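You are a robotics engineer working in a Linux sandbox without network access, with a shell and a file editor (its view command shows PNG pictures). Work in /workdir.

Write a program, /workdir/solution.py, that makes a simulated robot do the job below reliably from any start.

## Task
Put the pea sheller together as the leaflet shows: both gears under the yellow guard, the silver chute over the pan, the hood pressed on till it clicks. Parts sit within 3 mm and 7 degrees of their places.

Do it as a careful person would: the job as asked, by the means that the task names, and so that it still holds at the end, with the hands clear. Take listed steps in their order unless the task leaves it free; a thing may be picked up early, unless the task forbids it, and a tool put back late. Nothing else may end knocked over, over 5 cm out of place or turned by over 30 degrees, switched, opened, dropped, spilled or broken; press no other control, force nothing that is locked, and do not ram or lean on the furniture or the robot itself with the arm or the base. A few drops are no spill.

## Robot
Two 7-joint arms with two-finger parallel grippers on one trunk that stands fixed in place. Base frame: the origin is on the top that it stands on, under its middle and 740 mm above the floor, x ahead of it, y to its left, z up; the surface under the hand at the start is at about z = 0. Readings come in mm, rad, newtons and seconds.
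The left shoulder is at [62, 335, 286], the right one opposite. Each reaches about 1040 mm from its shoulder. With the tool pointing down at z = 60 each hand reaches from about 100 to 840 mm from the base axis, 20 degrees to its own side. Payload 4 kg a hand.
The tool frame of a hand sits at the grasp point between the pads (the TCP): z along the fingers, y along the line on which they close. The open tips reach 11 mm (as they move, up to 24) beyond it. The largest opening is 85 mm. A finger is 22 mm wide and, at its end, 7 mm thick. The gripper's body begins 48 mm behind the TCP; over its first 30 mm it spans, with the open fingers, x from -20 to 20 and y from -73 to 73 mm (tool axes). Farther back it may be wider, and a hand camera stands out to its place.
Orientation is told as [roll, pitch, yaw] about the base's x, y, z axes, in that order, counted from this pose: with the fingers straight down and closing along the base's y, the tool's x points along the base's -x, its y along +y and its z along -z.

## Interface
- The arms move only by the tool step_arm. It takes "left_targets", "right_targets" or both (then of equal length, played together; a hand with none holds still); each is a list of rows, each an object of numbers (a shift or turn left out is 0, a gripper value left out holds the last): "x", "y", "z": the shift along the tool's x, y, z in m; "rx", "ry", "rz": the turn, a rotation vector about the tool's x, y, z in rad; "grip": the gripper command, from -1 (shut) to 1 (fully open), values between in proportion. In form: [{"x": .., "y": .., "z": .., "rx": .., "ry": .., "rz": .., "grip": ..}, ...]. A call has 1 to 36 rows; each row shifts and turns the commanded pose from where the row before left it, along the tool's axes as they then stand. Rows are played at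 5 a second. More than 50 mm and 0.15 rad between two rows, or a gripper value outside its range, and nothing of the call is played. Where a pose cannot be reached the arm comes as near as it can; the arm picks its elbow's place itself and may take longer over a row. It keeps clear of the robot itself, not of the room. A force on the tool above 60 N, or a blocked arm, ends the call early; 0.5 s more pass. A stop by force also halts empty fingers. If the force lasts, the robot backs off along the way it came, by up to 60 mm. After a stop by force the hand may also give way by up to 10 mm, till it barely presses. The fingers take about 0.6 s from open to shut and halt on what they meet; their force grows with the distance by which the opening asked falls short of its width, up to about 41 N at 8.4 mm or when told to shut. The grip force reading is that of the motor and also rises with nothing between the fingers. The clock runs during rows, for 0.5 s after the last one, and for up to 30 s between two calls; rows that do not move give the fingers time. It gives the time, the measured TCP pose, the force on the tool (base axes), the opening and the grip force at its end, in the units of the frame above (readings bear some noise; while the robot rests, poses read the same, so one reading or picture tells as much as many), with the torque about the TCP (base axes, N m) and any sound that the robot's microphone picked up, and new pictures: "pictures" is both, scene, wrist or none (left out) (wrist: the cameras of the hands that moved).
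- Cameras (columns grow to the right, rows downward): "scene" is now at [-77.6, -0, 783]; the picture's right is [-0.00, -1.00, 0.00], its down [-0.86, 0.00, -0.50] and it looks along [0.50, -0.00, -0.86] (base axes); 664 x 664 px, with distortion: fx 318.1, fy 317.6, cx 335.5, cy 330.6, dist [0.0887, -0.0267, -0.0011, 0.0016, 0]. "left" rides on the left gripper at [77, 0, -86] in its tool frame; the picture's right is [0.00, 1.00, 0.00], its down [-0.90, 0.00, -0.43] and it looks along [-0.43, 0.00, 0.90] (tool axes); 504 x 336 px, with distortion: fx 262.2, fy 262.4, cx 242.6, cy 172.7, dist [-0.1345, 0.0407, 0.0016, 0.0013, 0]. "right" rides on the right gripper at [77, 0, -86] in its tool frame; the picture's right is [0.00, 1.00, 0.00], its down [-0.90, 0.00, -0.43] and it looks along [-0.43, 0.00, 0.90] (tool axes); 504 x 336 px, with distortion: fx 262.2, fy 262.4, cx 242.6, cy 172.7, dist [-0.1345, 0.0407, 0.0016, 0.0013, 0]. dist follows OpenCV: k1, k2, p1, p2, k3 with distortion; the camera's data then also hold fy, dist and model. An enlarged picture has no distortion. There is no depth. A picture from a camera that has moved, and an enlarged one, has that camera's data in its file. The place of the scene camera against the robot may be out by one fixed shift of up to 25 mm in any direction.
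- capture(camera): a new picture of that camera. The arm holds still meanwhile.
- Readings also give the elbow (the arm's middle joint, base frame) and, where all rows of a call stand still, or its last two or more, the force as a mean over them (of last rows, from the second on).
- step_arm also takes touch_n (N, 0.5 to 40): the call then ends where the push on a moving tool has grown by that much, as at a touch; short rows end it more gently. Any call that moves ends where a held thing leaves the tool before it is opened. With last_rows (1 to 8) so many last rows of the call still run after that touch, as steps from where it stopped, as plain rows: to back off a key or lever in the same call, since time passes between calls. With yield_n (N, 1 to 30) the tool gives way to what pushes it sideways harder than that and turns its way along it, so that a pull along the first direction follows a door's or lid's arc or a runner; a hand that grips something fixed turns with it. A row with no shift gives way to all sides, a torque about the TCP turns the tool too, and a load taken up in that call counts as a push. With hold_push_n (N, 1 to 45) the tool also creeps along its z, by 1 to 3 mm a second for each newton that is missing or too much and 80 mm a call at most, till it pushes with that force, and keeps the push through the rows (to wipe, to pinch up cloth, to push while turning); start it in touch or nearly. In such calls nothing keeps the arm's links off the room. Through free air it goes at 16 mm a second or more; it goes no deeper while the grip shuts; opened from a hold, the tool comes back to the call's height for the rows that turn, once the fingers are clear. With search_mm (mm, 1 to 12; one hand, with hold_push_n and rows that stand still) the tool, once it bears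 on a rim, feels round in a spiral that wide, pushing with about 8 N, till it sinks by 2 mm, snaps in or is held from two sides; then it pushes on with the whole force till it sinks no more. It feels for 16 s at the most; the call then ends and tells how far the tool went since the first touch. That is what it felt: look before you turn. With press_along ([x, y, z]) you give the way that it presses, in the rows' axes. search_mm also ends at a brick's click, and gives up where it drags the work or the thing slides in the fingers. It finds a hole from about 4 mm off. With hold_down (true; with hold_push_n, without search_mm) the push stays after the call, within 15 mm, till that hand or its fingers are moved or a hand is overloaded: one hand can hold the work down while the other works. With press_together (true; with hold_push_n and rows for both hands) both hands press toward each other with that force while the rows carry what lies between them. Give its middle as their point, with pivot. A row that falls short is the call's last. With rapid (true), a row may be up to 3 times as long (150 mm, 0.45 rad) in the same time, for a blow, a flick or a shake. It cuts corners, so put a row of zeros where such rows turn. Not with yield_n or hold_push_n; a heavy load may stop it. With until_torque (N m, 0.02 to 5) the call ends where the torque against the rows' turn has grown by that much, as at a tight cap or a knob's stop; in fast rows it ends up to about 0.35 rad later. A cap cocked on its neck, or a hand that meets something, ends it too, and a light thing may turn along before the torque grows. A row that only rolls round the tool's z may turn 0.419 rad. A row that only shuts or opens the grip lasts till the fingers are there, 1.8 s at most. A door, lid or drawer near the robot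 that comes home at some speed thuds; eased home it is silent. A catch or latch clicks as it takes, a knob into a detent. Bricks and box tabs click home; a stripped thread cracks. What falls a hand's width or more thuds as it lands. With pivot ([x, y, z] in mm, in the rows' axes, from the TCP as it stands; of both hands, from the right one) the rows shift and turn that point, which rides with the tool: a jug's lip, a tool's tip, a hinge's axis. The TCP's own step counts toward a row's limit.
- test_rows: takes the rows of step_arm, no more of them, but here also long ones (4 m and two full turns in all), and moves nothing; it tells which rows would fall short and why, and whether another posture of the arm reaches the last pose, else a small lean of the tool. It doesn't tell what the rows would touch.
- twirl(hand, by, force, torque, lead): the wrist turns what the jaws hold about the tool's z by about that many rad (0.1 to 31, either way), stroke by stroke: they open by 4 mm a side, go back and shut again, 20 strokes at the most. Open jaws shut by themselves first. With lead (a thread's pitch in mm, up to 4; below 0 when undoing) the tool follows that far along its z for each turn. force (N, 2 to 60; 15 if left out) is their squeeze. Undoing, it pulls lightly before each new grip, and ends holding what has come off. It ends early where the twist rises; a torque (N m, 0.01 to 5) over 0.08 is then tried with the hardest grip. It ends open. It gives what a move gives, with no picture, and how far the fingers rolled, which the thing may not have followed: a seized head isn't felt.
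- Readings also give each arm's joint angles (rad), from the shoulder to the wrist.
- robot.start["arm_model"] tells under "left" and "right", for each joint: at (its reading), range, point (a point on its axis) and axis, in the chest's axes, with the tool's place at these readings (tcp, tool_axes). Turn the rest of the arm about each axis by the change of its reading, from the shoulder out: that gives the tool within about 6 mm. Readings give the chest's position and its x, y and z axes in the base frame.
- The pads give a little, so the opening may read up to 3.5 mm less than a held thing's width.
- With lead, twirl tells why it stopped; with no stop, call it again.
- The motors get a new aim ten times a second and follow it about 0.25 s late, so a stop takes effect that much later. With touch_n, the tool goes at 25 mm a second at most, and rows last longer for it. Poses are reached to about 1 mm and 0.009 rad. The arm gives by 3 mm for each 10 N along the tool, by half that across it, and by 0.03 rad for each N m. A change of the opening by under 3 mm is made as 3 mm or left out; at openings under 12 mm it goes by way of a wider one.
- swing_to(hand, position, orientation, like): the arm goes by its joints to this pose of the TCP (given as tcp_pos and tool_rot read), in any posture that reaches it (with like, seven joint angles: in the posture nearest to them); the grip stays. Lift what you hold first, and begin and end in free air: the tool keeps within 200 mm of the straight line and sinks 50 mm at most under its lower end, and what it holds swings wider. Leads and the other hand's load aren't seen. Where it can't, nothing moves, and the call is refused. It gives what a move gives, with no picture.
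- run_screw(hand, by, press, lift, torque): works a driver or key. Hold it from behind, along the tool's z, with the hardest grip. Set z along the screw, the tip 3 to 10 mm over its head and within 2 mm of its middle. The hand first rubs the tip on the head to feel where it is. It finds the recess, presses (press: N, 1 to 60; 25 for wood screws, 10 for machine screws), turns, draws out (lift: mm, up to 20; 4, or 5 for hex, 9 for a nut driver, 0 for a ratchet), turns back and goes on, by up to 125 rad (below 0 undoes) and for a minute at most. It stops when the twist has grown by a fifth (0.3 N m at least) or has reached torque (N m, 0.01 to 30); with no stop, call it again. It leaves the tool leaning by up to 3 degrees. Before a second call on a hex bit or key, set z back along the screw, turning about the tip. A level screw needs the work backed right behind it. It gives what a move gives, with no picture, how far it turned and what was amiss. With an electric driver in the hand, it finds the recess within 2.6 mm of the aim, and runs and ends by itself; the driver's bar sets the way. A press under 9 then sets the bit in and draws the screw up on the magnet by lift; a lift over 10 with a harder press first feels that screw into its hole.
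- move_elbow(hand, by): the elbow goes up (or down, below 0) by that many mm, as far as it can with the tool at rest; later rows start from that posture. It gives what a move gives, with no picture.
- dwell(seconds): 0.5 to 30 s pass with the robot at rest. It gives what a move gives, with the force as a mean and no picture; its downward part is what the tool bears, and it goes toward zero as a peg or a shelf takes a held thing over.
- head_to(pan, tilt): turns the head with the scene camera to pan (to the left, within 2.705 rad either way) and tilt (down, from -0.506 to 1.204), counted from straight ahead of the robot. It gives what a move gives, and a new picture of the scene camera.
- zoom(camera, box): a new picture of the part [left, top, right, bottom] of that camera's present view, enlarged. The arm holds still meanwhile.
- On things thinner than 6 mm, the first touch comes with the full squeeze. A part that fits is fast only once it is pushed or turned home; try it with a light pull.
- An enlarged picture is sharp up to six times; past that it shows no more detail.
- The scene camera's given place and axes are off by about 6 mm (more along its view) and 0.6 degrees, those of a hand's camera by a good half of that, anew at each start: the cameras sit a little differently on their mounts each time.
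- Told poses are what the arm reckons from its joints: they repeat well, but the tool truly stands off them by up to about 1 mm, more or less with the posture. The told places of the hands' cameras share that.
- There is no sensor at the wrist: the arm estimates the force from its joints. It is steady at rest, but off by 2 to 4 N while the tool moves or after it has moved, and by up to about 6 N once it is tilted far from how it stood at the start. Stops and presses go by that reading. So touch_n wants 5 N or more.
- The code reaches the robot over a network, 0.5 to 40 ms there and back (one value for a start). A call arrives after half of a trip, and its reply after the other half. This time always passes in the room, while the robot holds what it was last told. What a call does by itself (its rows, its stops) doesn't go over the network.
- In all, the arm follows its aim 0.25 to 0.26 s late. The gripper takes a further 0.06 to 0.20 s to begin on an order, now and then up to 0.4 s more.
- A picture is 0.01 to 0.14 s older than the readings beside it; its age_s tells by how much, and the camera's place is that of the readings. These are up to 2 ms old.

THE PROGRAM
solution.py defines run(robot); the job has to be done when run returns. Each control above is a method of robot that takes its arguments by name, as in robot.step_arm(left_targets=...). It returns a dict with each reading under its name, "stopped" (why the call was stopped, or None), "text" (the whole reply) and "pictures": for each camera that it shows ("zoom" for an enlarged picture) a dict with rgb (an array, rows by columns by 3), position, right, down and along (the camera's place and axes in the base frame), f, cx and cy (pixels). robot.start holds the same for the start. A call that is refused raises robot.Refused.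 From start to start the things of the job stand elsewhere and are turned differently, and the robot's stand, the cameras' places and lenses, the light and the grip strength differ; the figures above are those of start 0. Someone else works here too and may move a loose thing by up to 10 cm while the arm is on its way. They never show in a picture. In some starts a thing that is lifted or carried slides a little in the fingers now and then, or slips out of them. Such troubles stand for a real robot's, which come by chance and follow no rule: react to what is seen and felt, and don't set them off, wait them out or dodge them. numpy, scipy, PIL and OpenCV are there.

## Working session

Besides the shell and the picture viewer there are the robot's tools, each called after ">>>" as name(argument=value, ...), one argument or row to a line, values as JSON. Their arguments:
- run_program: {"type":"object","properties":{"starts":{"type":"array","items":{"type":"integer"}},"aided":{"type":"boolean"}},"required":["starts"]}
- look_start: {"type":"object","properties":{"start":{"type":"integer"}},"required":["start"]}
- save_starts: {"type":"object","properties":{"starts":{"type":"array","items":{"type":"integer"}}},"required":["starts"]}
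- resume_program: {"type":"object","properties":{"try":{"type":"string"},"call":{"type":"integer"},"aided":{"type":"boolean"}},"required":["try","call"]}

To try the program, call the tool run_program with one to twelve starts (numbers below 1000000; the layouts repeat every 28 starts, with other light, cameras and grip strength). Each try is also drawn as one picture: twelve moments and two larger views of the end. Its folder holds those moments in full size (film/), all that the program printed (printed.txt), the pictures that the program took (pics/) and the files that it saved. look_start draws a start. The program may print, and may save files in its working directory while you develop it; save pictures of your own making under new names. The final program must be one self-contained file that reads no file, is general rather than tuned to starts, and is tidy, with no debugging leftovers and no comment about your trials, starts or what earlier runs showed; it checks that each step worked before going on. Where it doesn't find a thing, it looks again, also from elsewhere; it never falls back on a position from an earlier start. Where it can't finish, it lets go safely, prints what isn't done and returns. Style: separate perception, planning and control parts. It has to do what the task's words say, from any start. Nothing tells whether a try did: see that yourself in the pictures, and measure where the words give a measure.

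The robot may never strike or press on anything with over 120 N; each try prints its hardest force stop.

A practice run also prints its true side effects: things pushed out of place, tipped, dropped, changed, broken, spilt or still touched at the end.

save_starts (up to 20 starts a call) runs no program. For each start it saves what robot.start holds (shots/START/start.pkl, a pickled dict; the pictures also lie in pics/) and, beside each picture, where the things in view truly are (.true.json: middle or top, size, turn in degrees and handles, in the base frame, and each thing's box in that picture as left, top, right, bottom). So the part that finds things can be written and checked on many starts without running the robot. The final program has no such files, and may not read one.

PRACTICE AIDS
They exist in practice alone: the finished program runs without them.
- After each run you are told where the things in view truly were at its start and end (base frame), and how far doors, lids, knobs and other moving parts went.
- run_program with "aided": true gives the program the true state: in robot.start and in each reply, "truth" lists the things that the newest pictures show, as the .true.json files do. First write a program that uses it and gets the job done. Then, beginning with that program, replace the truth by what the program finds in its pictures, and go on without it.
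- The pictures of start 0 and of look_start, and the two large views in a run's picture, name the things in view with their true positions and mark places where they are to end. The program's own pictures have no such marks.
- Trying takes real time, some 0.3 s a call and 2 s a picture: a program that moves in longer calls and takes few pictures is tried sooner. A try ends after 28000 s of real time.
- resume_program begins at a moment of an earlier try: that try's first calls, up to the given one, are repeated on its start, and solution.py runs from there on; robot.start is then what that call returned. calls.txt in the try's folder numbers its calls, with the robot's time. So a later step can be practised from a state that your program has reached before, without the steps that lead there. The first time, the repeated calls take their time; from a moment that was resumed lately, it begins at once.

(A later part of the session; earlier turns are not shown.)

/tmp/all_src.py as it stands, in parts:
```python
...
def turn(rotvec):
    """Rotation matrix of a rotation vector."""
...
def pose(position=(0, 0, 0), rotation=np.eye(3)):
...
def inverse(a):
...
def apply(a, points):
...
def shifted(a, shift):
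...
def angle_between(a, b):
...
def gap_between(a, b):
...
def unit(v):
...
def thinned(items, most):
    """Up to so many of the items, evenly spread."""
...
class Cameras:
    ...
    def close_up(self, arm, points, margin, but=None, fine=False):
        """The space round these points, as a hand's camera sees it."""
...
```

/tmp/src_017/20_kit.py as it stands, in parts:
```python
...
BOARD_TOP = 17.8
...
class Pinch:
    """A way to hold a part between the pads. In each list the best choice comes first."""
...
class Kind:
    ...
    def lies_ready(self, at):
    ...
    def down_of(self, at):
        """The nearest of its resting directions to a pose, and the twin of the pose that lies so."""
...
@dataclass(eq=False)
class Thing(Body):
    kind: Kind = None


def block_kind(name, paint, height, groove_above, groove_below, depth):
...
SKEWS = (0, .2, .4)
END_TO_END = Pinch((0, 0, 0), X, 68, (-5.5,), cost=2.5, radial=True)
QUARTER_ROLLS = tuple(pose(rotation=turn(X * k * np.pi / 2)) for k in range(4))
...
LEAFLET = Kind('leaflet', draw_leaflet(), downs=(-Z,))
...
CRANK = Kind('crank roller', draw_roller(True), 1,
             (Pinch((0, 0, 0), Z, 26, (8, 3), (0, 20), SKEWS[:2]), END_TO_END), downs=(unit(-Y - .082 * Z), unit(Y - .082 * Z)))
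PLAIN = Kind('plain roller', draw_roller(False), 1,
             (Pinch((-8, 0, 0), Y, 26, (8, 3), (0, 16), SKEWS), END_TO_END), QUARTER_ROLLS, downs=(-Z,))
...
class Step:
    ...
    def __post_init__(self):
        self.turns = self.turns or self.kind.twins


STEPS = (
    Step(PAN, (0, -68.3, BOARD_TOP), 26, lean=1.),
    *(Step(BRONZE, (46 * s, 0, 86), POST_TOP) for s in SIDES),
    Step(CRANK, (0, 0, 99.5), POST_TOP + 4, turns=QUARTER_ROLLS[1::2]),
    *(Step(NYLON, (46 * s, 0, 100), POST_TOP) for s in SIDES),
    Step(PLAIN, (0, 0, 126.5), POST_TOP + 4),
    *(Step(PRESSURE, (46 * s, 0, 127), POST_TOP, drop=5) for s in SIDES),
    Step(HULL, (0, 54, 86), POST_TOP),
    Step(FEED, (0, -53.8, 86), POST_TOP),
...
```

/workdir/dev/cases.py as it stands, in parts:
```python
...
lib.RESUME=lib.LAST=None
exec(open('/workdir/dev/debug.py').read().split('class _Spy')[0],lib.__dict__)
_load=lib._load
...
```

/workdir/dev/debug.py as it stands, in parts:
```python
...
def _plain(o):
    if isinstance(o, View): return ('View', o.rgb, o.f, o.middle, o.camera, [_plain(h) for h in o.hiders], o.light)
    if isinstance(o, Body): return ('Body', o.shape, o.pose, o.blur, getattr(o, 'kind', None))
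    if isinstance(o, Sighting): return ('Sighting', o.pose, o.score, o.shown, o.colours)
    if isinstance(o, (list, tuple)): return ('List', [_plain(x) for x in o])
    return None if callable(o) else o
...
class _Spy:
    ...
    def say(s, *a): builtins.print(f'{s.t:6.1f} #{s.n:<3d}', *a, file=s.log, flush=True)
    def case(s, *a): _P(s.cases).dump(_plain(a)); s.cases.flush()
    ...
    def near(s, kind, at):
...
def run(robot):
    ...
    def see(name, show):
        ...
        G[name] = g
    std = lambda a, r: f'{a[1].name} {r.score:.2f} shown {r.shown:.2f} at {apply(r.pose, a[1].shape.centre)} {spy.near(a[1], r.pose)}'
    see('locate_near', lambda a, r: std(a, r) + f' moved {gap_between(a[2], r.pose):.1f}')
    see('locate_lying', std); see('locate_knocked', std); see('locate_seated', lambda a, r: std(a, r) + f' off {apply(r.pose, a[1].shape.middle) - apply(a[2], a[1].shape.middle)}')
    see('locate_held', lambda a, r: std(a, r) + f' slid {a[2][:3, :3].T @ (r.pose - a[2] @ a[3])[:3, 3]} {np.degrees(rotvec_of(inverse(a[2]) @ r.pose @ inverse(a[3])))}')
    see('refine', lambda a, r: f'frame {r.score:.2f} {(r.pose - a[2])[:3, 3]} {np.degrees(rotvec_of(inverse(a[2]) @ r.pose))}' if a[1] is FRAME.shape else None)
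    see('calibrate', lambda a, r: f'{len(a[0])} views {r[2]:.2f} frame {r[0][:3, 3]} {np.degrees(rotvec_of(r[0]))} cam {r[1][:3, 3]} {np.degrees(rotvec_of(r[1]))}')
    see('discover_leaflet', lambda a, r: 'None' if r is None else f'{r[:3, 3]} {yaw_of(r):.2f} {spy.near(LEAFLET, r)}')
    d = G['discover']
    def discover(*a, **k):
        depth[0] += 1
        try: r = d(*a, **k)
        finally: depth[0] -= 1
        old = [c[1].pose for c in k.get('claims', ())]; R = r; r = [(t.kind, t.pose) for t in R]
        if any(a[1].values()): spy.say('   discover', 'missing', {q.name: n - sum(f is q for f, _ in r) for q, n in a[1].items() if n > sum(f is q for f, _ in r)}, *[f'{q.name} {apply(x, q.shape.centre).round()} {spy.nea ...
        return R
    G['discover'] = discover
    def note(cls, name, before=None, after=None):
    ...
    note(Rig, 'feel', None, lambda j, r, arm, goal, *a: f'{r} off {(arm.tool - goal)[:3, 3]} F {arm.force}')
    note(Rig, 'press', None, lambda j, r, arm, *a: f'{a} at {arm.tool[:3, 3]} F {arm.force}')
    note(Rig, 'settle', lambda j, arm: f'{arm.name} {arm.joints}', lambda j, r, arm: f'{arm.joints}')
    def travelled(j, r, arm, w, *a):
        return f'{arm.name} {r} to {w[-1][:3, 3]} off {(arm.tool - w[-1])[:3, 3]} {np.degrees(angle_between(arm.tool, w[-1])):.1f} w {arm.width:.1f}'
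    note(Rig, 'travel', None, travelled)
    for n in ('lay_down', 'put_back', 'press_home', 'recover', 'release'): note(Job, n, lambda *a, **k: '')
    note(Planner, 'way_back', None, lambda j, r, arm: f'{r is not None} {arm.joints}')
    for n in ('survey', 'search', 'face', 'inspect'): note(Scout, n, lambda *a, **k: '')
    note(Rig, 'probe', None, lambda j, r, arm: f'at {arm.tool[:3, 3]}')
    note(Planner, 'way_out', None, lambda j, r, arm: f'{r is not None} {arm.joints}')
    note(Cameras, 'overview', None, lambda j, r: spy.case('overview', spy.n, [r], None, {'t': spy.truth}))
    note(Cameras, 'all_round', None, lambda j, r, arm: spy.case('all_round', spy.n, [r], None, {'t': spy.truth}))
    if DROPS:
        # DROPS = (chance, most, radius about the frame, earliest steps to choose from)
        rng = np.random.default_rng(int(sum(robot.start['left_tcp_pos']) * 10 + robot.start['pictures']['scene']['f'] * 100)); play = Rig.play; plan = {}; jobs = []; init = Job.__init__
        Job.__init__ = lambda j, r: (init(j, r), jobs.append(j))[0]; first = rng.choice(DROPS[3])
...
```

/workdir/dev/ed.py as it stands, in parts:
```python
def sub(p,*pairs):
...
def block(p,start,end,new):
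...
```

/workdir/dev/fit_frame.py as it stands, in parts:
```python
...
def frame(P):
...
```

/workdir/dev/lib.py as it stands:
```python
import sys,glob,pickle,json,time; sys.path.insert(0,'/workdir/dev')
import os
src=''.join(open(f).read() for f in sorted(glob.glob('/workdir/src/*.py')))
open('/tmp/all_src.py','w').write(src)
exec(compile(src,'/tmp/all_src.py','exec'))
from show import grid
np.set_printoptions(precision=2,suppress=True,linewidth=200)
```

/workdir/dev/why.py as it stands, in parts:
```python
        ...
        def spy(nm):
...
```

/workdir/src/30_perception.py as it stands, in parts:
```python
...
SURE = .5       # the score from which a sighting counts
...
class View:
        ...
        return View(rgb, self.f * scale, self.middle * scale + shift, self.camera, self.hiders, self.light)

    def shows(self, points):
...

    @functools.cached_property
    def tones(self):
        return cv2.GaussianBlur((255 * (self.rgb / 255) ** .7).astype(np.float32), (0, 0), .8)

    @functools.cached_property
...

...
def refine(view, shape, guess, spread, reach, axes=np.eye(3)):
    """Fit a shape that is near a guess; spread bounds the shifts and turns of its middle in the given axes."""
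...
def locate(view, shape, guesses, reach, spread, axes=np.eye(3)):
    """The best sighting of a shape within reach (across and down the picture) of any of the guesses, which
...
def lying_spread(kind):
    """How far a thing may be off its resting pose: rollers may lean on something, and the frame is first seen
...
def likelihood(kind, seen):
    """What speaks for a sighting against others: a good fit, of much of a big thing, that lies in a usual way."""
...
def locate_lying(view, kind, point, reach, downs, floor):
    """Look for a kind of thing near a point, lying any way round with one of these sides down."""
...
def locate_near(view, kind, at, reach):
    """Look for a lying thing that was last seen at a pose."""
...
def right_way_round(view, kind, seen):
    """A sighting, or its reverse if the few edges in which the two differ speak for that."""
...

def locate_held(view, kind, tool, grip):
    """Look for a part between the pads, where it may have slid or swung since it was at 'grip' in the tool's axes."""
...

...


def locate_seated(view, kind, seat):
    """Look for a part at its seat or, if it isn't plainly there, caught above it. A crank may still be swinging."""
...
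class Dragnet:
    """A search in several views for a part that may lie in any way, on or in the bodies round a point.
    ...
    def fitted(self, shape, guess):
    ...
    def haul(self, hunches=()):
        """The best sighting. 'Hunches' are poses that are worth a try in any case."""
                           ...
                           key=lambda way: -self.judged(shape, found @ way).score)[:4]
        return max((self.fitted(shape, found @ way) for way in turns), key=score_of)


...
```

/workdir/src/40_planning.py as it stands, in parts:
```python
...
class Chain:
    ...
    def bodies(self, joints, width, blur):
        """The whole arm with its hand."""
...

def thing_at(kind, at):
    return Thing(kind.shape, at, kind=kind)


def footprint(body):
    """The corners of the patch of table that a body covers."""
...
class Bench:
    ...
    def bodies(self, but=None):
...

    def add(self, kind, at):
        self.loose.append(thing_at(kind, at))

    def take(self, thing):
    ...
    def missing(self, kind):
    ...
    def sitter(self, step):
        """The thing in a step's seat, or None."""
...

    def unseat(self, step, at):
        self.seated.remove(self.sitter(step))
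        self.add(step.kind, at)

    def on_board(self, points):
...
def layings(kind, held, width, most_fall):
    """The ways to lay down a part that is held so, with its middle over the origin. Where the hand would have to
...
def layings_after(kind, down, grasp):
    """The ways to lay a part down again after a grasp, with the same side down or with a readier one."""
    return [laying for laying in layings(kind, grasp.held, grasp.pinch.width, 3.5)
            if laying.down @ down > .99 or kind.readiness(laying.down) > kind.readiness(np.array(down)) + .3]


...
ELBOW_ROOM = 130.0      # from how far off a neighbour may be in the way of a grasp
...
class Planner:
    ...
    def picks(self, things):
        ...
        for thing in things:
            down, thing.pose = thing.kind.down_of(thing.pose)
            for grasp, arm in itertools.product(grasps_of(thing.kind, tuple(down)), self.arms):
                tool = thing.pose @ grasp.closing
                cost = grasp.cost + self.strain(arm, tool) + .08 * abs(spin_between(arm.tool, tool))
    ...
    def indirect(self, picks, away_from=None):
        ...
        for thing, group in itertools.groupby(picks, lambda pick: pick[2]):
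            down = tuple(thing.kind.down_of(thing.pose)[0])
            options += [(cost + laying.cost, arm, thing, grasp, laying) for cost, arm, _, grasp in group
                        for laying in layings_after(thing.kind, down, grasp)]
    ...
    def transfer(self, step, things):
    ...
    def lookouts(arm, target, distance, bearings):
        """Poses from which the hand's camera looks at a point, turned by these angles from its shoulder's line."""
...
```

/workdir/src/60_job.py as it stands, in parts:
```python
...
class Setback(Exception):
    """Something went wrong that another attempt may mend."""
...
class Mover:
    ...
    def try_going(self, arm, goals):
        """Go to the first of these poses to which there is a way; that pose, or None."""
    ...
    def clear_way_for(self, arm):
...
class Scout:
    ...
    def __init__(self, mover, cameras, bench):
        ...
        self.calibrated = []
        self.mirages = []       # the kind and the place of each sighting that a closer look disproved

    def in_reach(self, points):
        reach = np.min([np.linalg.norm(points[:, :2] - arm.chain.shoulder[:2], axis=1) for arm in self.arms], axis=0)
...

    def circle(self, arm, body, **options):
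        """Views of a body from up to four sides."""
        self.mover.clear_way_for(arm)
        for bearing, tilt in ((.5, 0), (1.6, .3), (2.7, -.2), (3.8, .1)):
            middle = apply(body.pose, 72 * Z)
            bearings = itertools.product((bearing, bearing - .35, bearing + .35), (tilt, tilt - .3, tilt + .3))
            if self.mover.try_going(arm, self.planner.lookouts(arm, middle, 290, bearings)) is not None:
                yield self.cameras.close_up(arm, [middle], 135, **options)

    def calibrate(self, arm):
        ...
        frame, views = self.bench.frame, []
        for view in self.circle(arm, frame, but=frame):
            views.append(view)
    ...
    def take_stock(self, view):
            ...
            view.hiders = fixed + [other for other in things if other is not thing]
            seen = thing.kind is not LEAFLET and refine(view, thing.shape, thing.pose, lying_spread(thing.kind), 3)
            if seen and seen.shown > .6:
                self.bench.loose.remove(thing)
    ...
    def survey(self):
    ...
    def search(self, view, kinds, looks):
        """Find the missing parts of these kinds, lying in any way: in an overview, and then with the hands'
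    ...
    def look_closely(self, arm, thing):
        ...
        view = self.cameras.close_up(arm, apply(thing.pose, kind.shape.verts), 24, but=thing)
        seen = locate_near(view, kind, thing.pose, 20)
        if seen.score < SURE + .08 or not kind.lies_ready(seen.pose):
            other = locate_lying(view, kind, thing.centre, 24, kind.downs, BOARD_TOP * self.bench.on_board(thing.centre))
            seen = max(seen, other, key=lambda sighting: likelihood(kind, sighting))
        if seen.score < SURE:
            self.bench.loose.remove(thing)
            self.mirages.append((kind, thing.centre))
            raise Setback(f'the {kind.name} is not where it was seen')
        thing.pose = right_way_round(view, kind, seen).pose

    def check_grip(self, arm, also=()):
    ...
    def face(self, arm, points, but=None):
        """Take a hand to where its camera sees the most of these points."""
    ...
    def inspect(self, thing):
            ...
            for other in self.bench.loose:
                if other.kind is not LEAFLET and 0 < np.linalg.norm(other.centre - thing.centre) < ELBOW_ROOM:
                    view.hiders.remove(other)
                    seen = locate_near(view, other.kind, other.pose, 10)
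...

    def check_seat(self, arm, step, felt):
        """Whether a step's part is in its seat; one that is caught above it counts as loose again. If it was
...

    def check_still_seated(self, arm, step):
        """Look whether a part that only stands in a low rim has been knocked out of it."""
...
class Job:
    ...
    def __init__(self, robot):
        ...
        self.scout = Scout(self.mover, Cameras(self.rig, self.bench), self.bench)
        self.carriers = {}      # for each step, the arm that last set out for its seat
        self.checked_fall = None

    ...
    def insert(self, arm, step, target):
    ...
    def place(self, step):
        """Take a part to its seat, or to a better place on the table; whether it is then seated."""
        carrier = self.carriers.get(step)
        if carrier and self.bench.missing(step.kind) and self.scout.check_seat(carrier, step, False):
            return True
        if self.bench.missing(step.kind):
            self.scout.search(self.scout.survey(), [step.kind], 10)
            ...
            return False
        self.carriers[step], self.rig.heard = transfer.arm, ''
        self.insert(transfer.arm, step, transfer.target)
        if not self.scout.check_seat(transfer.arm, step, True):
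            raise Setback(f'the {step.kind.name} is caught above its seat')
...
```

```bash
cd /workdir/dev; cat try_astray.py astray.py collect.py; cat mock.py; cat ed.py
```

```text
from astray import *
from lib import *
if __name__=='__main__':
    ims=[]; sel=eval(sys.argv[1])
    for k,(run,n,views,kind,frame,i,T) in enumerate(astray_cases()):
        if k not in sel: continue
        centre=apply(frame,72*Z); near=[t for t in T if np.abs(np.array(t['centre'])-centre)[:2].max()<170]
        t0=time.process_time(); print(k,run[9:],kind.name[:6],end=' ')
        s=Dragnet(views,kind,centre,views[0].hiders[1:],np.random.default_rng(0)).haul(); c=apply(s.pose,kind.shape.centre)
        V=apply(s.pose,kind.shape.verts); bc=(V.min(0)+V.max(0))/2
        t=min(near,key=lambda t:np.linalg.norm(t['centre']-c)) if near else None
        print('-> %.2f shown %.2f'%(s.score,s.shown),'at',apply(inverse(frame),c).round(),'err',min(np.linalg.norm(c-t['centre']),np.linalg.norm(bc-t['centre'])).round(1) if t else None,'tilt %.0f'%np.degrees(np.arccos(s.pose[2,2])),t and t['tilt'],'%.0fs'%(time.process_time()-t0),flush=True)
        ims.append((k,s.pose,s.score))
    pickle.dump(ims,open(f'/tmp/ims{sys.argv[2]}.pkl','wb'))
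from cases import *
def astray_cases(prefix='018'):
    for d in sorted(glob.glob(f'/workdir/runs/{prefix}*')):
        run=os.path.basename(d); seen=[]
        for c in cases(run,['astray']):
            views,kind,frame,i=c[2]; name='roller hood' if kind is HOOD else kind.name
            T=[t for t in c[4]['t'] if t['name']==name]
            yield run,c[1],views,kind,frame,i,T
if __name__=='__main__':
    for run,n,views,kind,frame,i,T in astray_cases():
        print(run,n,kind.name,len(views),views[0].rgb.shape[:2],round(views[0].grain(apply(frame,70*Z)),2),[(apply(inverse(frame),t['centre']).round().astype(int).tolist(),t['tilt']) for t in T])

def _collect():
    fit = Job.fit; state = {}
    def f(j, step):
        spy = j.rig.robot; i = STEPS.index(step)
        if not state:
            rng = state['rng'] = np.random.default_rng(int(abs(sum(spy.start['left_tcp_pos'])) * 10))
            state['k'] = int(rng.choice([0, 1, 1, 1, 2, 3, 4, 6, 7, 9, 10])); state['n'] = 0
        rng = state['rng']
        if i < state['k']: return fit(j, step)
        if state['n'] >= 5: return
        try:
            t = j.approach(lambda th: j.planner.transfer(step, th), j.bench.known(step.kind))
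            if not t: return
            j.pick(t); arm = t.arm; state['n'] += 1
            seat = j.bench.seat(step); r = rng.choice([0, 12, 35, 70]); a = rng.uniform(0, 7)
            tool = arm.tool if t.laying else t.target @ inverse(arm.load.grip)
            low = apply(tool @ arm.load.grip, step.kind.shape.verts)[:, 2].min()
            goal = pose(np.r_[seat[:2, 3] + r * np.array([np.cos(a), np.sin(a)]), tool[2, 3] - low + 166], tool[:3, :3] @ turn(rng.normal(0, .05, 3)))
            j.mover.go(arm, goal); j.rig.set_jaws(arm, 85); arm.load = None
            j.rig.travel(arm, [shifted(arm.tool, 50 * Z)])
            views = list(j.scout.circle(arm, j.bench.frame, fine=True))
            spy.case('astray', spy.n, [views, step.kind, j.bench.frame.pose, i], None, {'t': spy.truth})
            spy.say('PRINT', 'CASE', step.kind.name, len(views), spy.near(step.kind, seat))
        except Setback as e:
            spy.say('PRINT', e)
            for arm in j.arms:
                if arm.load: j.rig.set_jaws(arm, 85); arm.load = None
    Job.fit = f
_collect()
from lib import *
import lib, traceback
from colours2 import KN,truth_pose
LAY=pickle.load(open('/workdir/dev/layouts.pkl','rb'))
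class Mock:
    class Refused(Exception): pass
    def __init__(s,n,st=None):
        s.start=st or pickle.load(open(f'/workdir/shots/{n}/start.pkl','rb')); s.arms={h:Arm(h,s.start) for h in HANDS}; s.t=0; s.calls=0; s.tests=0; s.swings=0; s.job=None; s.minclear=99
        for a in s.arms.values(): a.tool=a.chain.forward(a.joints)[0]
    def reply(s):
        r=dict(stopped=None,text='',t=s.t)
        for h,a in s.arms.items():
            r.update({h+'_tcp_pos':a.tool[:3,3],h+'_tool_rot':Rotation.from_matrix(a.tool[:3,:3]@TOOL_DOWN.T).as_euler('xyz'),h+'_joint angles':a.joints,h+'_gripper_width':a.width,h+'_force':[0,0,0],h+'_grip_force':0})
        return r
    def step_arm(s,left_targets=None,right_targets=None,**kw):
        s.calls+=1; n=0
        for h,rows in (('left',left_targets),('right',right_targets)):
            a=s.arms[h]; T=a.tool; assert rows is None or 0<len(rows)<=36; n=max(n,len(rows or []))
            for r in rows or []:
                d=np.array([r.get(k,0) for k in('x','y','z','rx','ry','rz')])*[1000,1000,1000,1,1,1]
                assert np.linalg.norm(d[:3])<=50 and np.linalg.norm(d[3:])<=.15,d
                if 'grip' in r: a.width=(r['grip']+1)*42.5; a.width=max(a.width,getattr(s,'block',0)); s.t+=.4
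                if np.abs(d).max()>0:
                    T=T@nudge(d); q=a.chain.follow(a.joints,T)
                    if q is None: print('   MOCK: out of reach',h,a.joints,T[:3,3])
                    else: a.joints,a.tool=q,T
        s.t+=.2*n+.5
        return s.reply()
    def swing_to(s,hand,position,orientation,like):
        a=s.arms[hand]; s.swings+=1; a.joints=np.array(like); a.tool=a.chain.forward(a.joints)[0]; s.t+=5; return s.reply()
    def test_rows(s,**kw): s.tests+=1; return dict(text='every row is in reach')
def real_state(n):
    """the latest real survey of a layout"""
    from cases import _load
    for f in sorted(glob.glob('/workdir/runs/*/state0.pkl'),reverse=True):
        if int(f.split('start')[1].split('/')[0])%28==n: return next(_load(f)),pickle.load(open(f.replace('state0','start'),'rb'))
    return None,None
def resurvey(n):
    """state of the latest real run of a layout, with the survey done anew by the present code"""
    f=f'/tmp/resurvey{n}.pkl'
    from cases import _load
    if os.path.exists(f): return next(_load(f))
def install(job,rob,n,verbose):
    L=LAY[n]; b=job.bench; sc=job.scout; S=resurvey(n) or real_state(n)[0]
    def find_frame():
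        sc.overview(); b.frame=Body(FRAME.shape,S[1].pose if S else planar(*L['frame'])); b.ground+=list(apply(b.frame.pose,FRAME.shape.prisms[0].verts)[:,:2])
        lt=[t for t in L['things'] if t['name']=='leaflet']; l=L['leaflet']
        if S: b.loose+=[t for t in S[2] if t.kind is LEAFLET]
        elif lt: b.loose.append(Thing(LEAFLET.shape,planar(*lt[0]['centre'][:2],np.radians(lt[0]['yaw'])),6,LEAFLET))
        else: b.loose.append(Thing(LEAFLET.shape,planar(*l[:2,3],yaw_of(l)) if l is not None and l[1,3]>150 and n!=24 else planar(*((570,-385,-1.57) if n==7 else (818,280,.1) if n==24 else (740,330,0))),6,LEAFLET))
        return True
    def survey():
        sc.overview()
        if len(b.loose)<3 and not b.seated:
            for t in (S[2] if S else []):
                if t.kind is not LEAFLET: b.add(t.kind,t.pose)
            for t in L['things']:
                if KN[t['name']] in PARTS and (not S or (b.missing(KN[t['name']]) and all(np.linalg.norm(x.centre-t['centre'])>15 for x in b.loose))): b.add(KN[t['name']],truth_pose(t))
            for r in L['rest'] if not S else []: b.add(REST,r)
    sc.find_frame=find_frame; sc.survey=survey; sc.search=lambda *a:None
    class V: pass
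    def view(*a,**k): v=V(); v.hiders=b.bodies(); return v
    sc.cameras.overview=sc.cameras.close_up=view
    lib.locate_near=lambda v,k,at,r:Sighting(at,1,1); lib.calibrate=lambda v,f,s:(f,np.eye(4),1); lib.likelihood=lambda k,s:s.score; lib.locate_lying=lambda *a:Sighting(np.eye(4))
    lib.locate_held=lambda v,k,t,g:Sighting(t@g,1,1); lib.refine=lambda v,s,g,*a:Sighting(g,1,1); lib.locate_seated=lambda v,k,at:Sighting(at,1,1)
    job.rig.press=lambda a,n:setattr(job.rig,'heard','snap')
    pick=job.pick
    def p2(tr):
        rob.block=tr.grasp.pinch.width; t=tr.thing.pose@tr.grasp.closing
        job.log.append(f"{tr.thing.kind.name[:5]}:{tr.arm.name[0]}{np.degrees(lean_of(t)):.0f}"+('' if not tr.laying else '*%.0f/%.0f'%(np.degrees(lean_of(tr.target@tr.grasp.held)),np.degrees(angle_between(tr.target,tr.laying.rest))))+(f"p{tr.thing.kind.pinches.index(tr.grasp.pinch)}" if tr.grasp.pinch is not tr.thing.kind.pinches[0] else '')+(f"s{angle_between(tr.grasp.held,tr.grasp.closing):.1f}" if angle_between(tr.grasp.held,tr.grasp.closing)>.05 else ''))
        if verbose: print(job.log[-1],tr.opening,t[:3,3],tr.arm.joints,'t',rob.t,'cpu',time.process_time())
        pick(tr); rob.block=0
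    job.pick=p2; job.log=[]
if __name__=='__main__':
  for n in eval(sys.argv[1]):
    rob=Mock(n,real_state(n)[1]); t0=time.process_time(); out=[]; J=lib.Job
    def mk(r):
        j=J(r); install(j,r,n,len(sys.argv)>2); rob.job=j; return j
    lib.Job=mk; lib.print=lambda *a:(out.append(' '.join(map(str,a))) or (len(sys.argv)>2 and print(*a))) if 'put together' not in str(a[0]) else None
    try: lib.run(rob)
    except Exception: out.append(traceback.format_exc()[-900:])
    lib.Job=J
    print(n,f'sim {rob.t:.0f} cpu {time.process_time()-t0:.0f} calls {rob.calls} tests {rob.tests} sw {rob.swings}',' '.join(rob.job.log),'|',*dict.fromkeys(out),flush=True)
def sub(p,*pairs):
    p='/workdir/src/'+p if '/' not in p else p; s=open(p).read()
    for a,b in zip(pairs[::2],pairs[1::2]):
        assert s.count(a)==1,(p,a,s.count(a)); s=s.replace(a,b)
    open(p,'w').write(s)
def block(p,start,end,new):
    p='/workdir/src/'+p if '/' not in p else p; s=open(p).read(); assert s.count(start)==1,(start,s.count(start)); a=s.index(start); b=s.index(end,a+1) if end else len(s)
    open(p,'w').write(s[:a]+new+s[b:])
```

```bash
cd /workdir; cp -r src /tmp/src_019b; cat > /tmp/e1.py <<'EOF'
import sys; sys.path.insert(0,'/workdir/dev')
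from ed import *
sub('20_kit.py',
"""class Thing(Body):
    kind: Kind = None
""","""class Thing(Body):
    kind: Kind = None
    astray: bool = False    # whether it has come to rest on, in or against the frame, where it needn't lie level
""",
"""             (Pinch((0, 0, 0), Z, 26, (8, 3), (0, 20), SKEWS[:2]), END_TO_END), downs=(unit(-Y - .082 * Z), unit(Y - .082 * Z)))
""","""             (*(Pinch((0, 0, 0), axis, 26, (8, 3), (0, 20), SKEWS[:2]) for axis in (Z, Y)), END_TO_END),
             downs=(unit(-Y - .082 * Z), unit(Y - .082 * Z)))
""",
"turns=QUARTER_ROLLS[1::2]),","turns=QUARTER_ROLLS[1::2] + QUARTER_ROLLS[:1]),")
sub('40_planning.py',
"""    def add(self, kind, at):
        self.loose.append(thing_at(kind, at))
""","""    def add(self, kind, at, astray=False):
        self.loose.append(Thing(kind.shape, at, kind=kind, astray=astray))
""",
"""def thing_at(kind, at):
    return Thing(kind.shape, at, kind=kind)


""","",
"""    def unseat(self, step, at):
        self.seated.remove(self.sitter(step))
        self.add(step.kind, at)
""","""    def fill(self, step):
        self.seated.append(Thing(step.kind.shape, self.seat(step), kind=step.kind))

    def unseat(self, step, at):
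        self.seated.remove(self.sitter(step))
        self.add(step.kind, at, astray=True)
""",
"""    \"\"\"The ways to lay a part down again after a grasp, with the same side down or with a readier one.\"\"\"
    return [laying for laying in layings(kind, grasp.held, grasp.pinch.width, 3.5)
            if laying.down @ down > .99 or kind.readiness(laying.down) > kind.readiness(np.array(down)) + .3]
""","""    \"\"\"The ways to lay a part down again after a grasp: if it lay level, with the same side down or a readier one.\"\"\"
    tilted, readiness = np.max(np.array(kind.downs) @ down) < .99, kind.readiness(np.array(down))
    return [laying for laying in layings(kind, grasp.held, grasp.pinch.width, 3.5)
            if tilted or laying.down @ down > .99 or kind.readiness(laying.down) > readiness + .3]
""",
"""@functools.cache
def grasps_of(kind, down):""","""def underside(thing):
    \"\"\"The direction in a thing's own axes that points down: the nearest on which it can rest, unless it is tilted.\"\"\"
    down, actual = thing.kind.down_of(thing.pose)[0], -thing.pose[2, :3]
    return tuple(down if down @ actual > .97 else unit(np.round(actual, 1)))


@functools.cache
def grasps_of(kind, down):""",
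"""            down, thing.pose = thing.kind.down_of(thing.pose)
            for grasp, arm in itertools.product(grasps_of(thing.kind, tuple(down)), self.arms):
""","""            thing.pose = thing.kind.down_of(thing.pose)[1]
            for grasp, arm in itertools.product(grasps_of(thing.kind, underside(thing)), self.arms):
""",
"            down = tuple(thing.kind.down_of(thing.pose)[0])\n","            down = underside(thing)\n")
sub('30_perception.py',
"""        return max((self.fitted(shape, found @ way) for way in turns), key=score_of)
""","""        best = max((self.fitted(shape, found @ way) for way in turns), key=score_of)
        if self.kind is PLAIN:
            best.pose = best.pose @ pose(rotation=turn(-X * np.arctan2(*best.pose[2, 1:3])))
        return best
""")
sub('60_job.py',
"""        self.mirages = []       # the kind and the place of each sighting that a closer look disproved
""","""        self.mirages = []       # the kind and the place of each sighting that a closer look disproved
        self.lots = np.random.default_rng(0)
""",
"""    def circle(self, arm, body, **options):
        \"\"\"Views of a body from up to four sides.\"\"\"
        self.mover.clear_way_for(arm)
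        for bearing, tilt in ((.5, 0), (1.6, .3), (2.7, -.2), (3.8, .1)):
            middle = apply(body.pose, 72 * Z)
            bearings = itertools.product((bearing, bearing - .35, bearing + .35), (tilt, tilt - .3, tilt + .3))
            if self.mover.try_going(arm, self.planner.lookouts(arm, middle, 290, bearings)) is not None:
                yield self.cameras.close_up(arm, [middle], 135, **options)
""","""    def circle(self, arm, height, distance, **options):
        \"\"\"Views of the frame from up to four sides, aimed at that height.\"\"\"
        self.mover.clear_way_for(arm)
        for bearing, tilt in ((.5, 0), (1.6, .3), (2.7, -.2), (3.8, .1)):
            middle = apply(self.bench.frame.pose, height * Z)
            bearings = itertools.product((bearing, bearing - .35, bearing + .35), (tilt, tilt - .3, tilt + .3))
            if self.mover.try_going(arm, self.planner.lookouts(arm, middle, distance, bearings)) is not None:
                yield self.cameras.close_up(arm, [middle], 135, **options)
""",
"self.circle(arm, frame, but=frame)","self.circle(arm, 72, 290, but=frame)",
"""            seen = thing.kind is not LEAFLET and refine(view, thing.shape, thing.pose, lying_spread(thing.kind), 3)
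""","""            level = thing.kind is not LEAFLET and not thing.astray
            seen = level and refine(view, thing.shape, thing.pose, lying_spread(thing.kind), 3)
""",
"""        seen = locate_near(view, kind, thing.pose, 20)
        if seen.score < SURE + .08 or not kind.lies_ready(seen.pose):
            other = locate_lying(view, kind, thing.centre, 24, kind.downs, BOARD_TOP * self.bench.on_board(thing.centre))
            seen = max(seen, other, key=lambda sighting: likelihood(kind, sighting))
        if seen.score < SURE:
            self.bench.loose.remove(thing)
            self.mirages.append((kind, thing.centre))
            raise Setback(f'the {kind.name} is not where it was seen')
        thing.pose = right_way_round(view, kind, seen).pose
""","""        if thing.astray:
            seen = locate(view, kind.shape, [thing.pose], 5, (2, 2, 1, .02, .02, .02))
        else:
            seen = locate_afresh(view, kind, thing.pose, BOARD_TOP * self.bench.on_board(thing.centre))
        if seen.score < SURE:
            self.bench.loose.remove(thing)
            self.mirages.append((kind, thing.centre))
            raise Setback(f'the {kind.name} is not where it was seen')
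        thing.pose = seen.pose
""",
"""                if other.kind is not LEAFLET and 0 < np.linalg.norm(other.centre - thing.centre) < ELBOW_ROOM:
""","""                near = 0 < np.linalg.norm(other.centre - thing.centre) < ELBOW_ROOM
                if near and other.kind is not LEAFLET and not other.astray:
""")
sub('30_perception.py',
"""def locate_held(view, kind, tool, grip):""","""def locate_afresh(view, kind, at, floor):
    \"\"\"Look closely for a lying thing that was last seen at a pose, but may lie otherwise.\"\"\"
    seen = locate_near(view, kind, at, 20)
    if seen.score < SURE + .08 or not kind.lies_ready(seen.pose):
        other = locate_lying(view, kind, apply(at, kind.shape.centre), 24, kind.downs, floor)
        seen = max(seen, other, key=functools.partial(likelihood, kind))
    return right_way_round(view, kind, seen) if seen.score >= SURE else seen


def locate_held(view, kind, tool, grip):""")
block('60_job.py',"    def check_seat(self, arm, step, felt):","    def check_still_seated",
'''    def check_seat(self, arm, step):
        """Whether a part that was felt to go home is in its seat; one that is plainly caught above it counts as
        loose again. The first look is from where the hand is."""
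        seat, shape = self.bench.seat(step), step.kind.shape
        for from_here in (True, False):
            if not from_here:
                self.face(arm, apply(seat, thinned(shape.points, 150)))
            seen = locate_seated(self.cameras.close_up(arm, apply(seat, shape.verts), 20), step.kind, seat)
            home = np.linalg.norm(apply(seen.pose, shape.middle) - apply(seat, shape.middle)) < 4.5
            if home and seen.score > SURE - .08:
                break
        else:
            if seen.score > SURE + .15:
                self.bench.add(step.kind, seen.pose, astray=True)
                return False
        self.bench.fill(step)
        return True

    def hunt(self, arm, step):
        """Look from all sides for a step's lost part: in its seat, above it, or anywhere else about the frame."""
        kind, seat, views = step.kind, self.bench.seat(step), list(self.circle(arm, 95, 310, fine=True))
        if len(views) < 2:
            return
        net = Dragnet(views, kind, apply(self.bench.frame.pose, 72 * Z), self.bench.bodies(), self.lots)
        seen = net.haul([shifted(seat, Z * height) for height in range(0, 65, 4)])
        if seen.score > SURE + .05 and step.holds(inverse(seat) @ seen.pose):
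            self.bench.fill(step)
        elif seen.score > SURE + .05:
            self.bench.add(kind, seen.pose, astray=True)

''')
sub('60_job.py',
"""        carrier = self.carriers.get(step)
        if carrier and self.bench.missing(step.kind) and self.scout.check_seat(carrier, step, False):
            return True
""","""        if step in self.carriers and self.bench.missing(step.kind):
            self.scout.hunt(self.carriers[step], step)
        if self.bench.sitter(step):
            return True
""",
"self.scout.check_seat(transfer.arm, step, True)","self.scout.check_seat(transfer.arm, step)")
sub('20_kit.py',
"""        self.turns = self.turns or self.kind.twins
""","""        self.turns = self.turns or self.kind.twins

    def holds(self, off):
        \"\"\"Whether the part counts as seated at that pose in the seat's axes. A roller may have rolled any way.\"\"\"
        middle = self.kind.shape.middle
        if self.kind in (CRANK, PLAIN):
            askew = np.arccos(min(off[0, 0], 1))
        else:
            askew = min(angle_between(off, twin) for twin in self.kind.twins)
        return askew < .08 and np.linalg.norm(apply(off, middle) - middle) < 2.3
""")
EOF
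python /tmp/e1.py; grep -n "thing_at" src/*.py dev/*.py | head -20; cat dev/lib.py | head -30
```

```text
dev/odd.py:29:        b.seated.append(thing_at(step.kind,b.seat(step)))
dev/stress.py:30:            j.bench.seated.append(thing_at(step.kind,j.bench.frame.pose@pose(step.seat)))
dev/t27.py:3:frame=Body(FRAME.shape,np.eye(4)); pan=thing_at(PAN,pose(STEPS[0].seat)); obs=[frame,pan]
import sys,glob,pickle,json,time; sys.path.insert(0,'/workdir/dev')
import os
src=''.join(open(f).read() for f in sorted(glob.glob('/workdir/src/*.py')))
open('/tmp/all_src.py','w').write(src)
exec(compile(src,'/tmp/all_src.py','exec'))
from show import grid
np.set_printoptions(precision=2,suppress=True,linewidth=200)
```

```bash
cd /workdir; cat > /tmp/e2.py <<'EOF'
import sys; sys.path.insert(0,'/workdir/dev')
from ed import *
block('60_job.py',"    def hunt(self, arm, step):","    def check_still_seated",
'''    def hunt(self, arm, step):
        """Look from all sides for a step's lost part: in its seat, above it, or anywhere else about the frame."""
        kind, seat, views = step.kind, self.bench.seat(step), list(self.circle(arm, 95, 310, fine=True))
        if len(views) < 2:
            return
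        net = Dragnet(views, kind, apply(self.bench.frame.pose, 72 * Z), self.bench.bodies(), self.lots)
        seen = net.haul([shifted(seat, Z * height) for height in range(0, 65, 4)])
        if seen.score > SURE + .05 and step.holds(inverse(seat) @ seen.pose):
            self.bench.fill(step)
        elif seen.score > SURE + .05:
            self.bench.add(kind, seen.pose, astray=True)

    def track_down(self, step):
        """Find a step's part if it is missing: about the frame, if a hand has had one, and then all over the table."""
        for arm in self.arms[::-1]:
            if self.bench.missing(step.kind) and any(thing.kind is step.kind for thing in self.bench.taken):
                self.hunt(arm, step)
        if self.bench.missing(step.kind) and not self.bench.sitter(step):
            self.search(self.survey(), [step.kind], 10)

''')
sub('60_job.py',
"""        if step in self.carriers and self.bench.missing(step.kind):
            self.scout.hunt(self.carriers[step], step)
        if self.bench.sitter(step):
            return True
        if self.bench.missing(step.kind):
            self.scout.search(self.scout.survey(), [step.kind], 10)
""","""        self.scout.track_down(step)
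        if self.bench.sitter(step):
            return True
""",
"        self.carriers[step], self.rig.heard = transfer.arm, ''\n","        self.rig.heard = ''\n",
"        self.carriers = {}      # for each step, the arm that last set out for its seat\n","")
sub('/workdir/dev/odd.py',"b.seated.append(thing_at(step.kind,b.seat(step)))","b.fill(step)")
sub('/workdir/dev/stress.py',"j.bench.seated.append(thing_at(step.kind,j.bench.frame.pose@pose(step.seat)))","j.bench.fill(step)")
sub('/workdir/dev/mock.py',"lib.locate_held=","lib.right_way_round=lambda v,k,s:s; lib.locate_held=")
sub('/workdir/dev/debug.py',
"    d = G['discover']\n","""    see('locate_afresh', lambda a, r: std(a, r) + f' moved {gap_between(a[2], r.pose):.1f} turned {np.degrees(angle_between(a[2], r.pose)):.0f}')
    see('locate', lambda a, r: f'astray {r.score:.2f} shown {r.shown:.2f} moved {gap_between(a[2][0], r.pose):.1f}')
    haul = Dragnet.haul
    def hauled(net, hunches):
        depth[0] += 1
        try: r = haul(net, hunches)
        finally: depth[0] -= 1
        spy.case('haul', spy.n, [net.views, net.kind, net.centre, hunches], r, {'t': spy.truth})
        spy.say('PRINT', 'haul', net.kind.name[:6], len(net.views), f'{r.score:.2f} shown {r.shown:.2f} at {(apply(r.pose, net.kind.shape.centre) - net.centre * (1, 1, 0)).round()} {spy.near(net.kind, r.pose)}')
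        return r
    Dragnet.haul = hauled
    d = G['discover']
""",
"for n in ('survey', 'search', 'face', 'inspect')","for n in ('survey', 'search', 'face', 'inspect', 'hunt')",
"if isinstance(o, Body): return ('Body', o.shape, o.pose, o.blur, getattr(o, 'kind', None))","if isinstance(o, Body): return ('Body', o.shape, o.pose, o.blur, getattr(o, 'kind', None), getattr(o, 'astray', False))")
EOF
python /tmp/e2.py; cat dev/mockall.sh dev/sum.py; timeout 500 sh dev/mockall.sh 2>&1 | cut -c1-230
```

```text
export OMP_NUM_THREADS=1 OPENBLAS_NUM_THREADS=1; cd /workdir/dev
(python mock.py "${1:-range(0,28,2)}" > /tmp/a.txt 2>&1 & python mock.py "${2:-range(1,28,2)}" > /tmp/b.txt 2>&1; wait); cat /tmp/a.txt /tmp/b.txt | sort -n -s -k1,1
import sys,glob,re,itertools
for f in sorted(glob.glob(f'/workdir/runs/{sys.argv[1]}*/log.txt'),key=lambda f:int(f.split('start')[1].split('/')[0])):
    out=[]
    for l in open(f):
        m=re.match(r'\s*[\d.]+ #(\d+)\s+(.*)',l)
        if not m: out.append(l.strip()[:80]) if 'Error' in l else 0; continue
        n,s=m.groups()
        p=re.match(r'pick (\w)\w+ (\w{3}).* final=(\w+) pinch (\d+) lean (\d+) skew (\S+)',s)
        if p: out.append(f"{p[2]}:{p[1]}{p[5]}"+('*' if p[3]=='False' else '')+(f'p{p[4]}' if p[4]!='0' else '')+(f's{p[6]}' if p[6]!='0.0' else ''))
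        elif s.startswith('PRINT'): out.append('DONE' if 'put together' in s else 'STOPPED' if 'Stopped' in s else f"[{s[6:].replace('Setback: ','').replace('the ','')[:60]}]@{n}")
        elif s.startswith('probe'): out.append(f'probe@{n}')
        elif s.startswith(('face','way_out','way_back','inspect','REFUSED')): out.append(s.split()[0]+'@'+n)
        elif s.startswith('all_round'): out.append('look')
        elif s.startswith('STOP') and 'as much as was asked' not in s and 'sank' not in s and 'left the tool' not in s: out.append('{'+s.split('):')[-1][:50]+'}@'+n)
        elif 'heard' in s and 'EXTRA' in s: out.append('<'+re.search(r"'heard': '([^']*)",s)[1]+'>')
        elif s.startswith('press ('): out.append('P'+s[7:9])
        elif s.startswith('END'): out.append(s[4:]+' sim'+l.split()[0])
    o=[]
    for k,g in itertools.groupby(out,lambda s:s.split('@')[0]):
        g=list(g); o.append(g[0]+(f'x{len(g)}' if len(g)>1 else ''))
    print(f.split('start')[1].split('/')[0]+':',' '.join(o))
0 sim 468 cpu 19 calls 191 tests 66 sw 12 pea p:r0 bronz:r0 bronz:l0 crank:r12 nylon:l0 nylon:l0 plain:r29*33/0 plain:l0 press:l0 press:r11 hull :r0 feed :l0 gear :l0 hood:l44*44/0 hood:l0 |
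1 sim 420 cpu 10 calls 167 tests 58 sw 10 pea p:l0 bronz:r0 bronz:r0 crank:r5 nylon:r0 nylon:r0 plain:r11 press:l0 press:l0 hull :r0 feed :l0 gear :r0 hood:r33p1 |
2 sim 429 cpu 5 calls 167 tests 59 sw 11 pea p:l0 bronz:r0 bronz:r0 crank:r12 nylon:r0 nylon:l0 plain:r0 press:l0 press:l0 hull :l0 feed :r0 gear :r0 hood:l33 |
3 sim 466 cpu 10 calls 189 tests 66 sw 12 pea p:r0 bronz:r0 bronz:l0 crank:r22*22/0 crank:r12 nylon:l0 nylon:l0 plain:l33*33/0 plain:l0 press:l0 press:r0 hull :r0 feed :l0 gear :r0 hood:l33p2 |
4 sim 427 cpu 9 calls 186 tests 64 sw 10 pea p:r0 bronz:r0 bronz:r0*0/0p1 bronz:r0 crank:r22*22/0 crank:r5 nylon:r0 nylon:l0 plain:r0 press:l0 press:r0 hull :l0 feed :l0 gear :l0 hood:l33 |
5 sim 463 cpu 20 calls 191 tests 68 sw 14 pea p:r0 bronz:r0 bronz:l0 crank:r22*22/0 crank:r5 nylon:l0 nylon:l0 plain:l11 press:r0 press:l0 hull :r0 feed :r0 gear :l0 hood:r44*44/0 hood:l0 |
6 sim 438 cpu 11 calls 178 tests 62 sw 11 pea p:r0 bronz:r0 bronz:l11 crank:r12 nylon:l0 nylon:l0 plain:r0*0/0p1 plain:r0 press:r0 press:r0 hull :r0 feed :l0 gear :l0 hood:r0 |
7 sim 390 cpu 7 calls 164 tests 57 sw 9 pea p:r0 bronz:r0 bronz:r0 crank:l12 nylon:r0 nylon:r0 plain:r3 press:l0 press:l0 hull :l0 feed :r0 gear :r0 hood:r0 |
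8 sim 467 cpu 8 calls 181 tests 63 sw 12 pea p:r0 bronz:r0 bronz:l0 crank:r22*22/0 crank:r5 nylon:l0 nylon:l0 plain:l11 press:r0 press:r0 hull :r0 feed :l0 gear :r11 hood:l33s0.4 |
9 sim 455 cpu 9 calls 182 tests 66 sw 15 pea p:r22 bronz:l0 bronz:r0 crank:r12 nylon:l0 nylon:r0 plain:l11 press:r0 press:r0 hull :l0 feed :l0 gear :r0 hood:l44*44/0s0.2 hood:r0 |
10 sim 460 cpu 11 calls 189 tests 65 sw 11 pea p:r0 bronz:l0 bronz:r0 crank:r5 nylon:r0 nylon:l0*0/0p1 nylon:l0 plain:l0 press:l0 press:l0 hull :r0 feed :r0 gear :l0 hood:r55*55/0p1 hood:r0 |
11 sim 422 cpu 7 calls 169 tests 61 sw 13 pea p:l0 bronz:r0 bronz:l0 crank:r12 nylon:l0 nylon:l0 plain:l0 press:r0 press:l0 hull :r0 feed :r0 gear :l0 hood:l33s0.2 |
12 sim 466 cpu 23 calls 189 tests 66 sw 12 pea p:r0 bronz:r0 bronz:l0 crank:r12s0.2 nylon:r0 nylon:l0 plain:r44*44/0p1 plain:r0 press:l0 press:l0 hull :r0 feed :l0 gear :l11*11/0 gear :l0 hood:l0 |
13 sim 396 cpu 5 calls 165 tests 58 sw 10 pea p:r0 bronz:l0 bronz:r0 crank:r12 nylon:r0 nylon:l0 plain:l11 press:l0 press:l11 hull :l0 feed :l0 gear :r0 hood:l33 |
14 sim 413 cpu 5 calls 166 tests 58 sw 10 pea p:r0 bronz:r0 bronz:l0 crank:r12 nylon:r0 nylon:l0 plain:l11 press:l0 press:l0 hull :l0 feed :r0 gear :l0 hood:l33p1 |
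15 sim 452 cpu 8 calls 187 tests 65 sw 11 pea p:r0 bronz:r0 bronz:r0 crank:r22*22/0 crank:r5 nylon:l0 nylon:r0 plain:l22*22/0 plain:l0 press:r0 press:l0 hull :r0 feed :r0 gear :r0 hood:r33p2 |
16 sim 471 cpu 8 calls 199 tests 67 sw 10 pea p:r0 bronz:r0 bronz:r11 crank:r22*22/0 crank:r5 nylon:r0 nylon:r0*0/0p1 nylon:r0 plain:l44*44/0 plain:r0 press:r0 press:l0 hull :l0 feed :l0 gear :r0 hood:l0 |
17 sim 421 cpu 9 calls 175 tests 60 sw 9 pea p:l33p2 bronz:l0 bronz:r0 crank:r33*33/0 crank:r5 nylon:r0 nylon:l0 plain:r0 press:r0 press:r0 hull :r0 feed :l0 gear :l0 hood:l0 |
18 sim 443 cpu 6 calls 178 tests 65 sw 14 pea p:r0 bronz:l0 bronz:l0 crank:r12 nylon:l0 nylon:l11 plain:r44*44/0 plain:r0 press:l0 press:r0 hull :r0 feed :l0 gear :r0 hood:l22s0.2 |
19 sim 484 cpu 9 calls 201 tests 69 sw 12 pea p:r0 bronz:r0 bronz:l0 crank:r22*22/0 crank:r5 nylon:r0 nylon:l0 plain:r33*33/0 plain:r0 press:r0 press:l22*22/0p1 press:r0 hull :r0 feed :r0 gear :l0 hood:l0 |
20 sim 432 cpu 9 calls 178 tests 63 sw 12 pea p:l0 bronz:l0 bronz:r0 crank:l44*44/0s0.2 crank:r5 nylon:r0 nylon:l0 plain:l0 press:r0 press:r11 hull :r0 feed :r0 gear :l0 hood:r0 |
21 sim 435 cpu 9 calls 176 tests 62 sw 11 pea p:l11 bronz:r0 bronz:r0 crank:r12 nylon:r0 nylon:r0 plain:l0 press:l0 press:l11 hull :r0 feed :l0 gear :r0 hood:l44*44/0s0.4 hood:l0 |
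22 sim 399 cpu 5 calls 166 tests 58 sw 10 pea p:r0 bronz:l0 bronz:r0 crank:r12 nylon:l0 nylon:r0 plain:r0 press:l0 press:l0 hull :l0 feed :l0 gear :l0 hood:l33s0.2 |
23 sim 443 cpu 10 calls 179 tests 61 sw 10 pea p:r0 bronz:r0 bronz:l0 crank:r22*22/0 crank:r5 nylon:l0 nylon:l0 plain:l0 press:r0 press:l0 hull :l0 feed :l0 gear :l11 hood:l33 |
24 sim 455 cpu 6 calls 188 tests 66 sw 12 pea p:r33p2 bronz:r0 bronz:l0 crank:r22*22/0 crank:r5 nylon:l0 nylon:l0 plain:l44*44/0s0.4 plain:r0 press:l0 press:l0 hull :r0 feed :l0 gear :l0 hood:l0 |
25 sim 414 cpu 4 calls 167 tests 60 sw 12 pea p:r0 bronz:l0 bronz:l0 crank:r12 nylon:r0 nylon:r0 plain:r0 press:r0 press:l0 hull :r0 feed :l0 gear :r0 hood:l33 |
26 sim 466 cpu 7 calls 189 tests 65 sw 11 pea p:r0 bronz:r0 bronz:r0 crank:r22*22/0 crank:r5 nylon:l0 nylon:l0 plain:r44*44/0 plain:l0 press:r0 press:l0 hull :l0 feed :r0 gear :r0 hood:r0 |
27 sim 429 cpu 5 calls 178 tests 62 sw 11 pea p:l0 bronz:r0 bronz:l0 crank:r22*22/0 crank:r12 nylon:r0 nylon:r0 plain:r0 press:r0 press:l0 hull :r0 feed :r0 gear :l11 hood:l22 |
```

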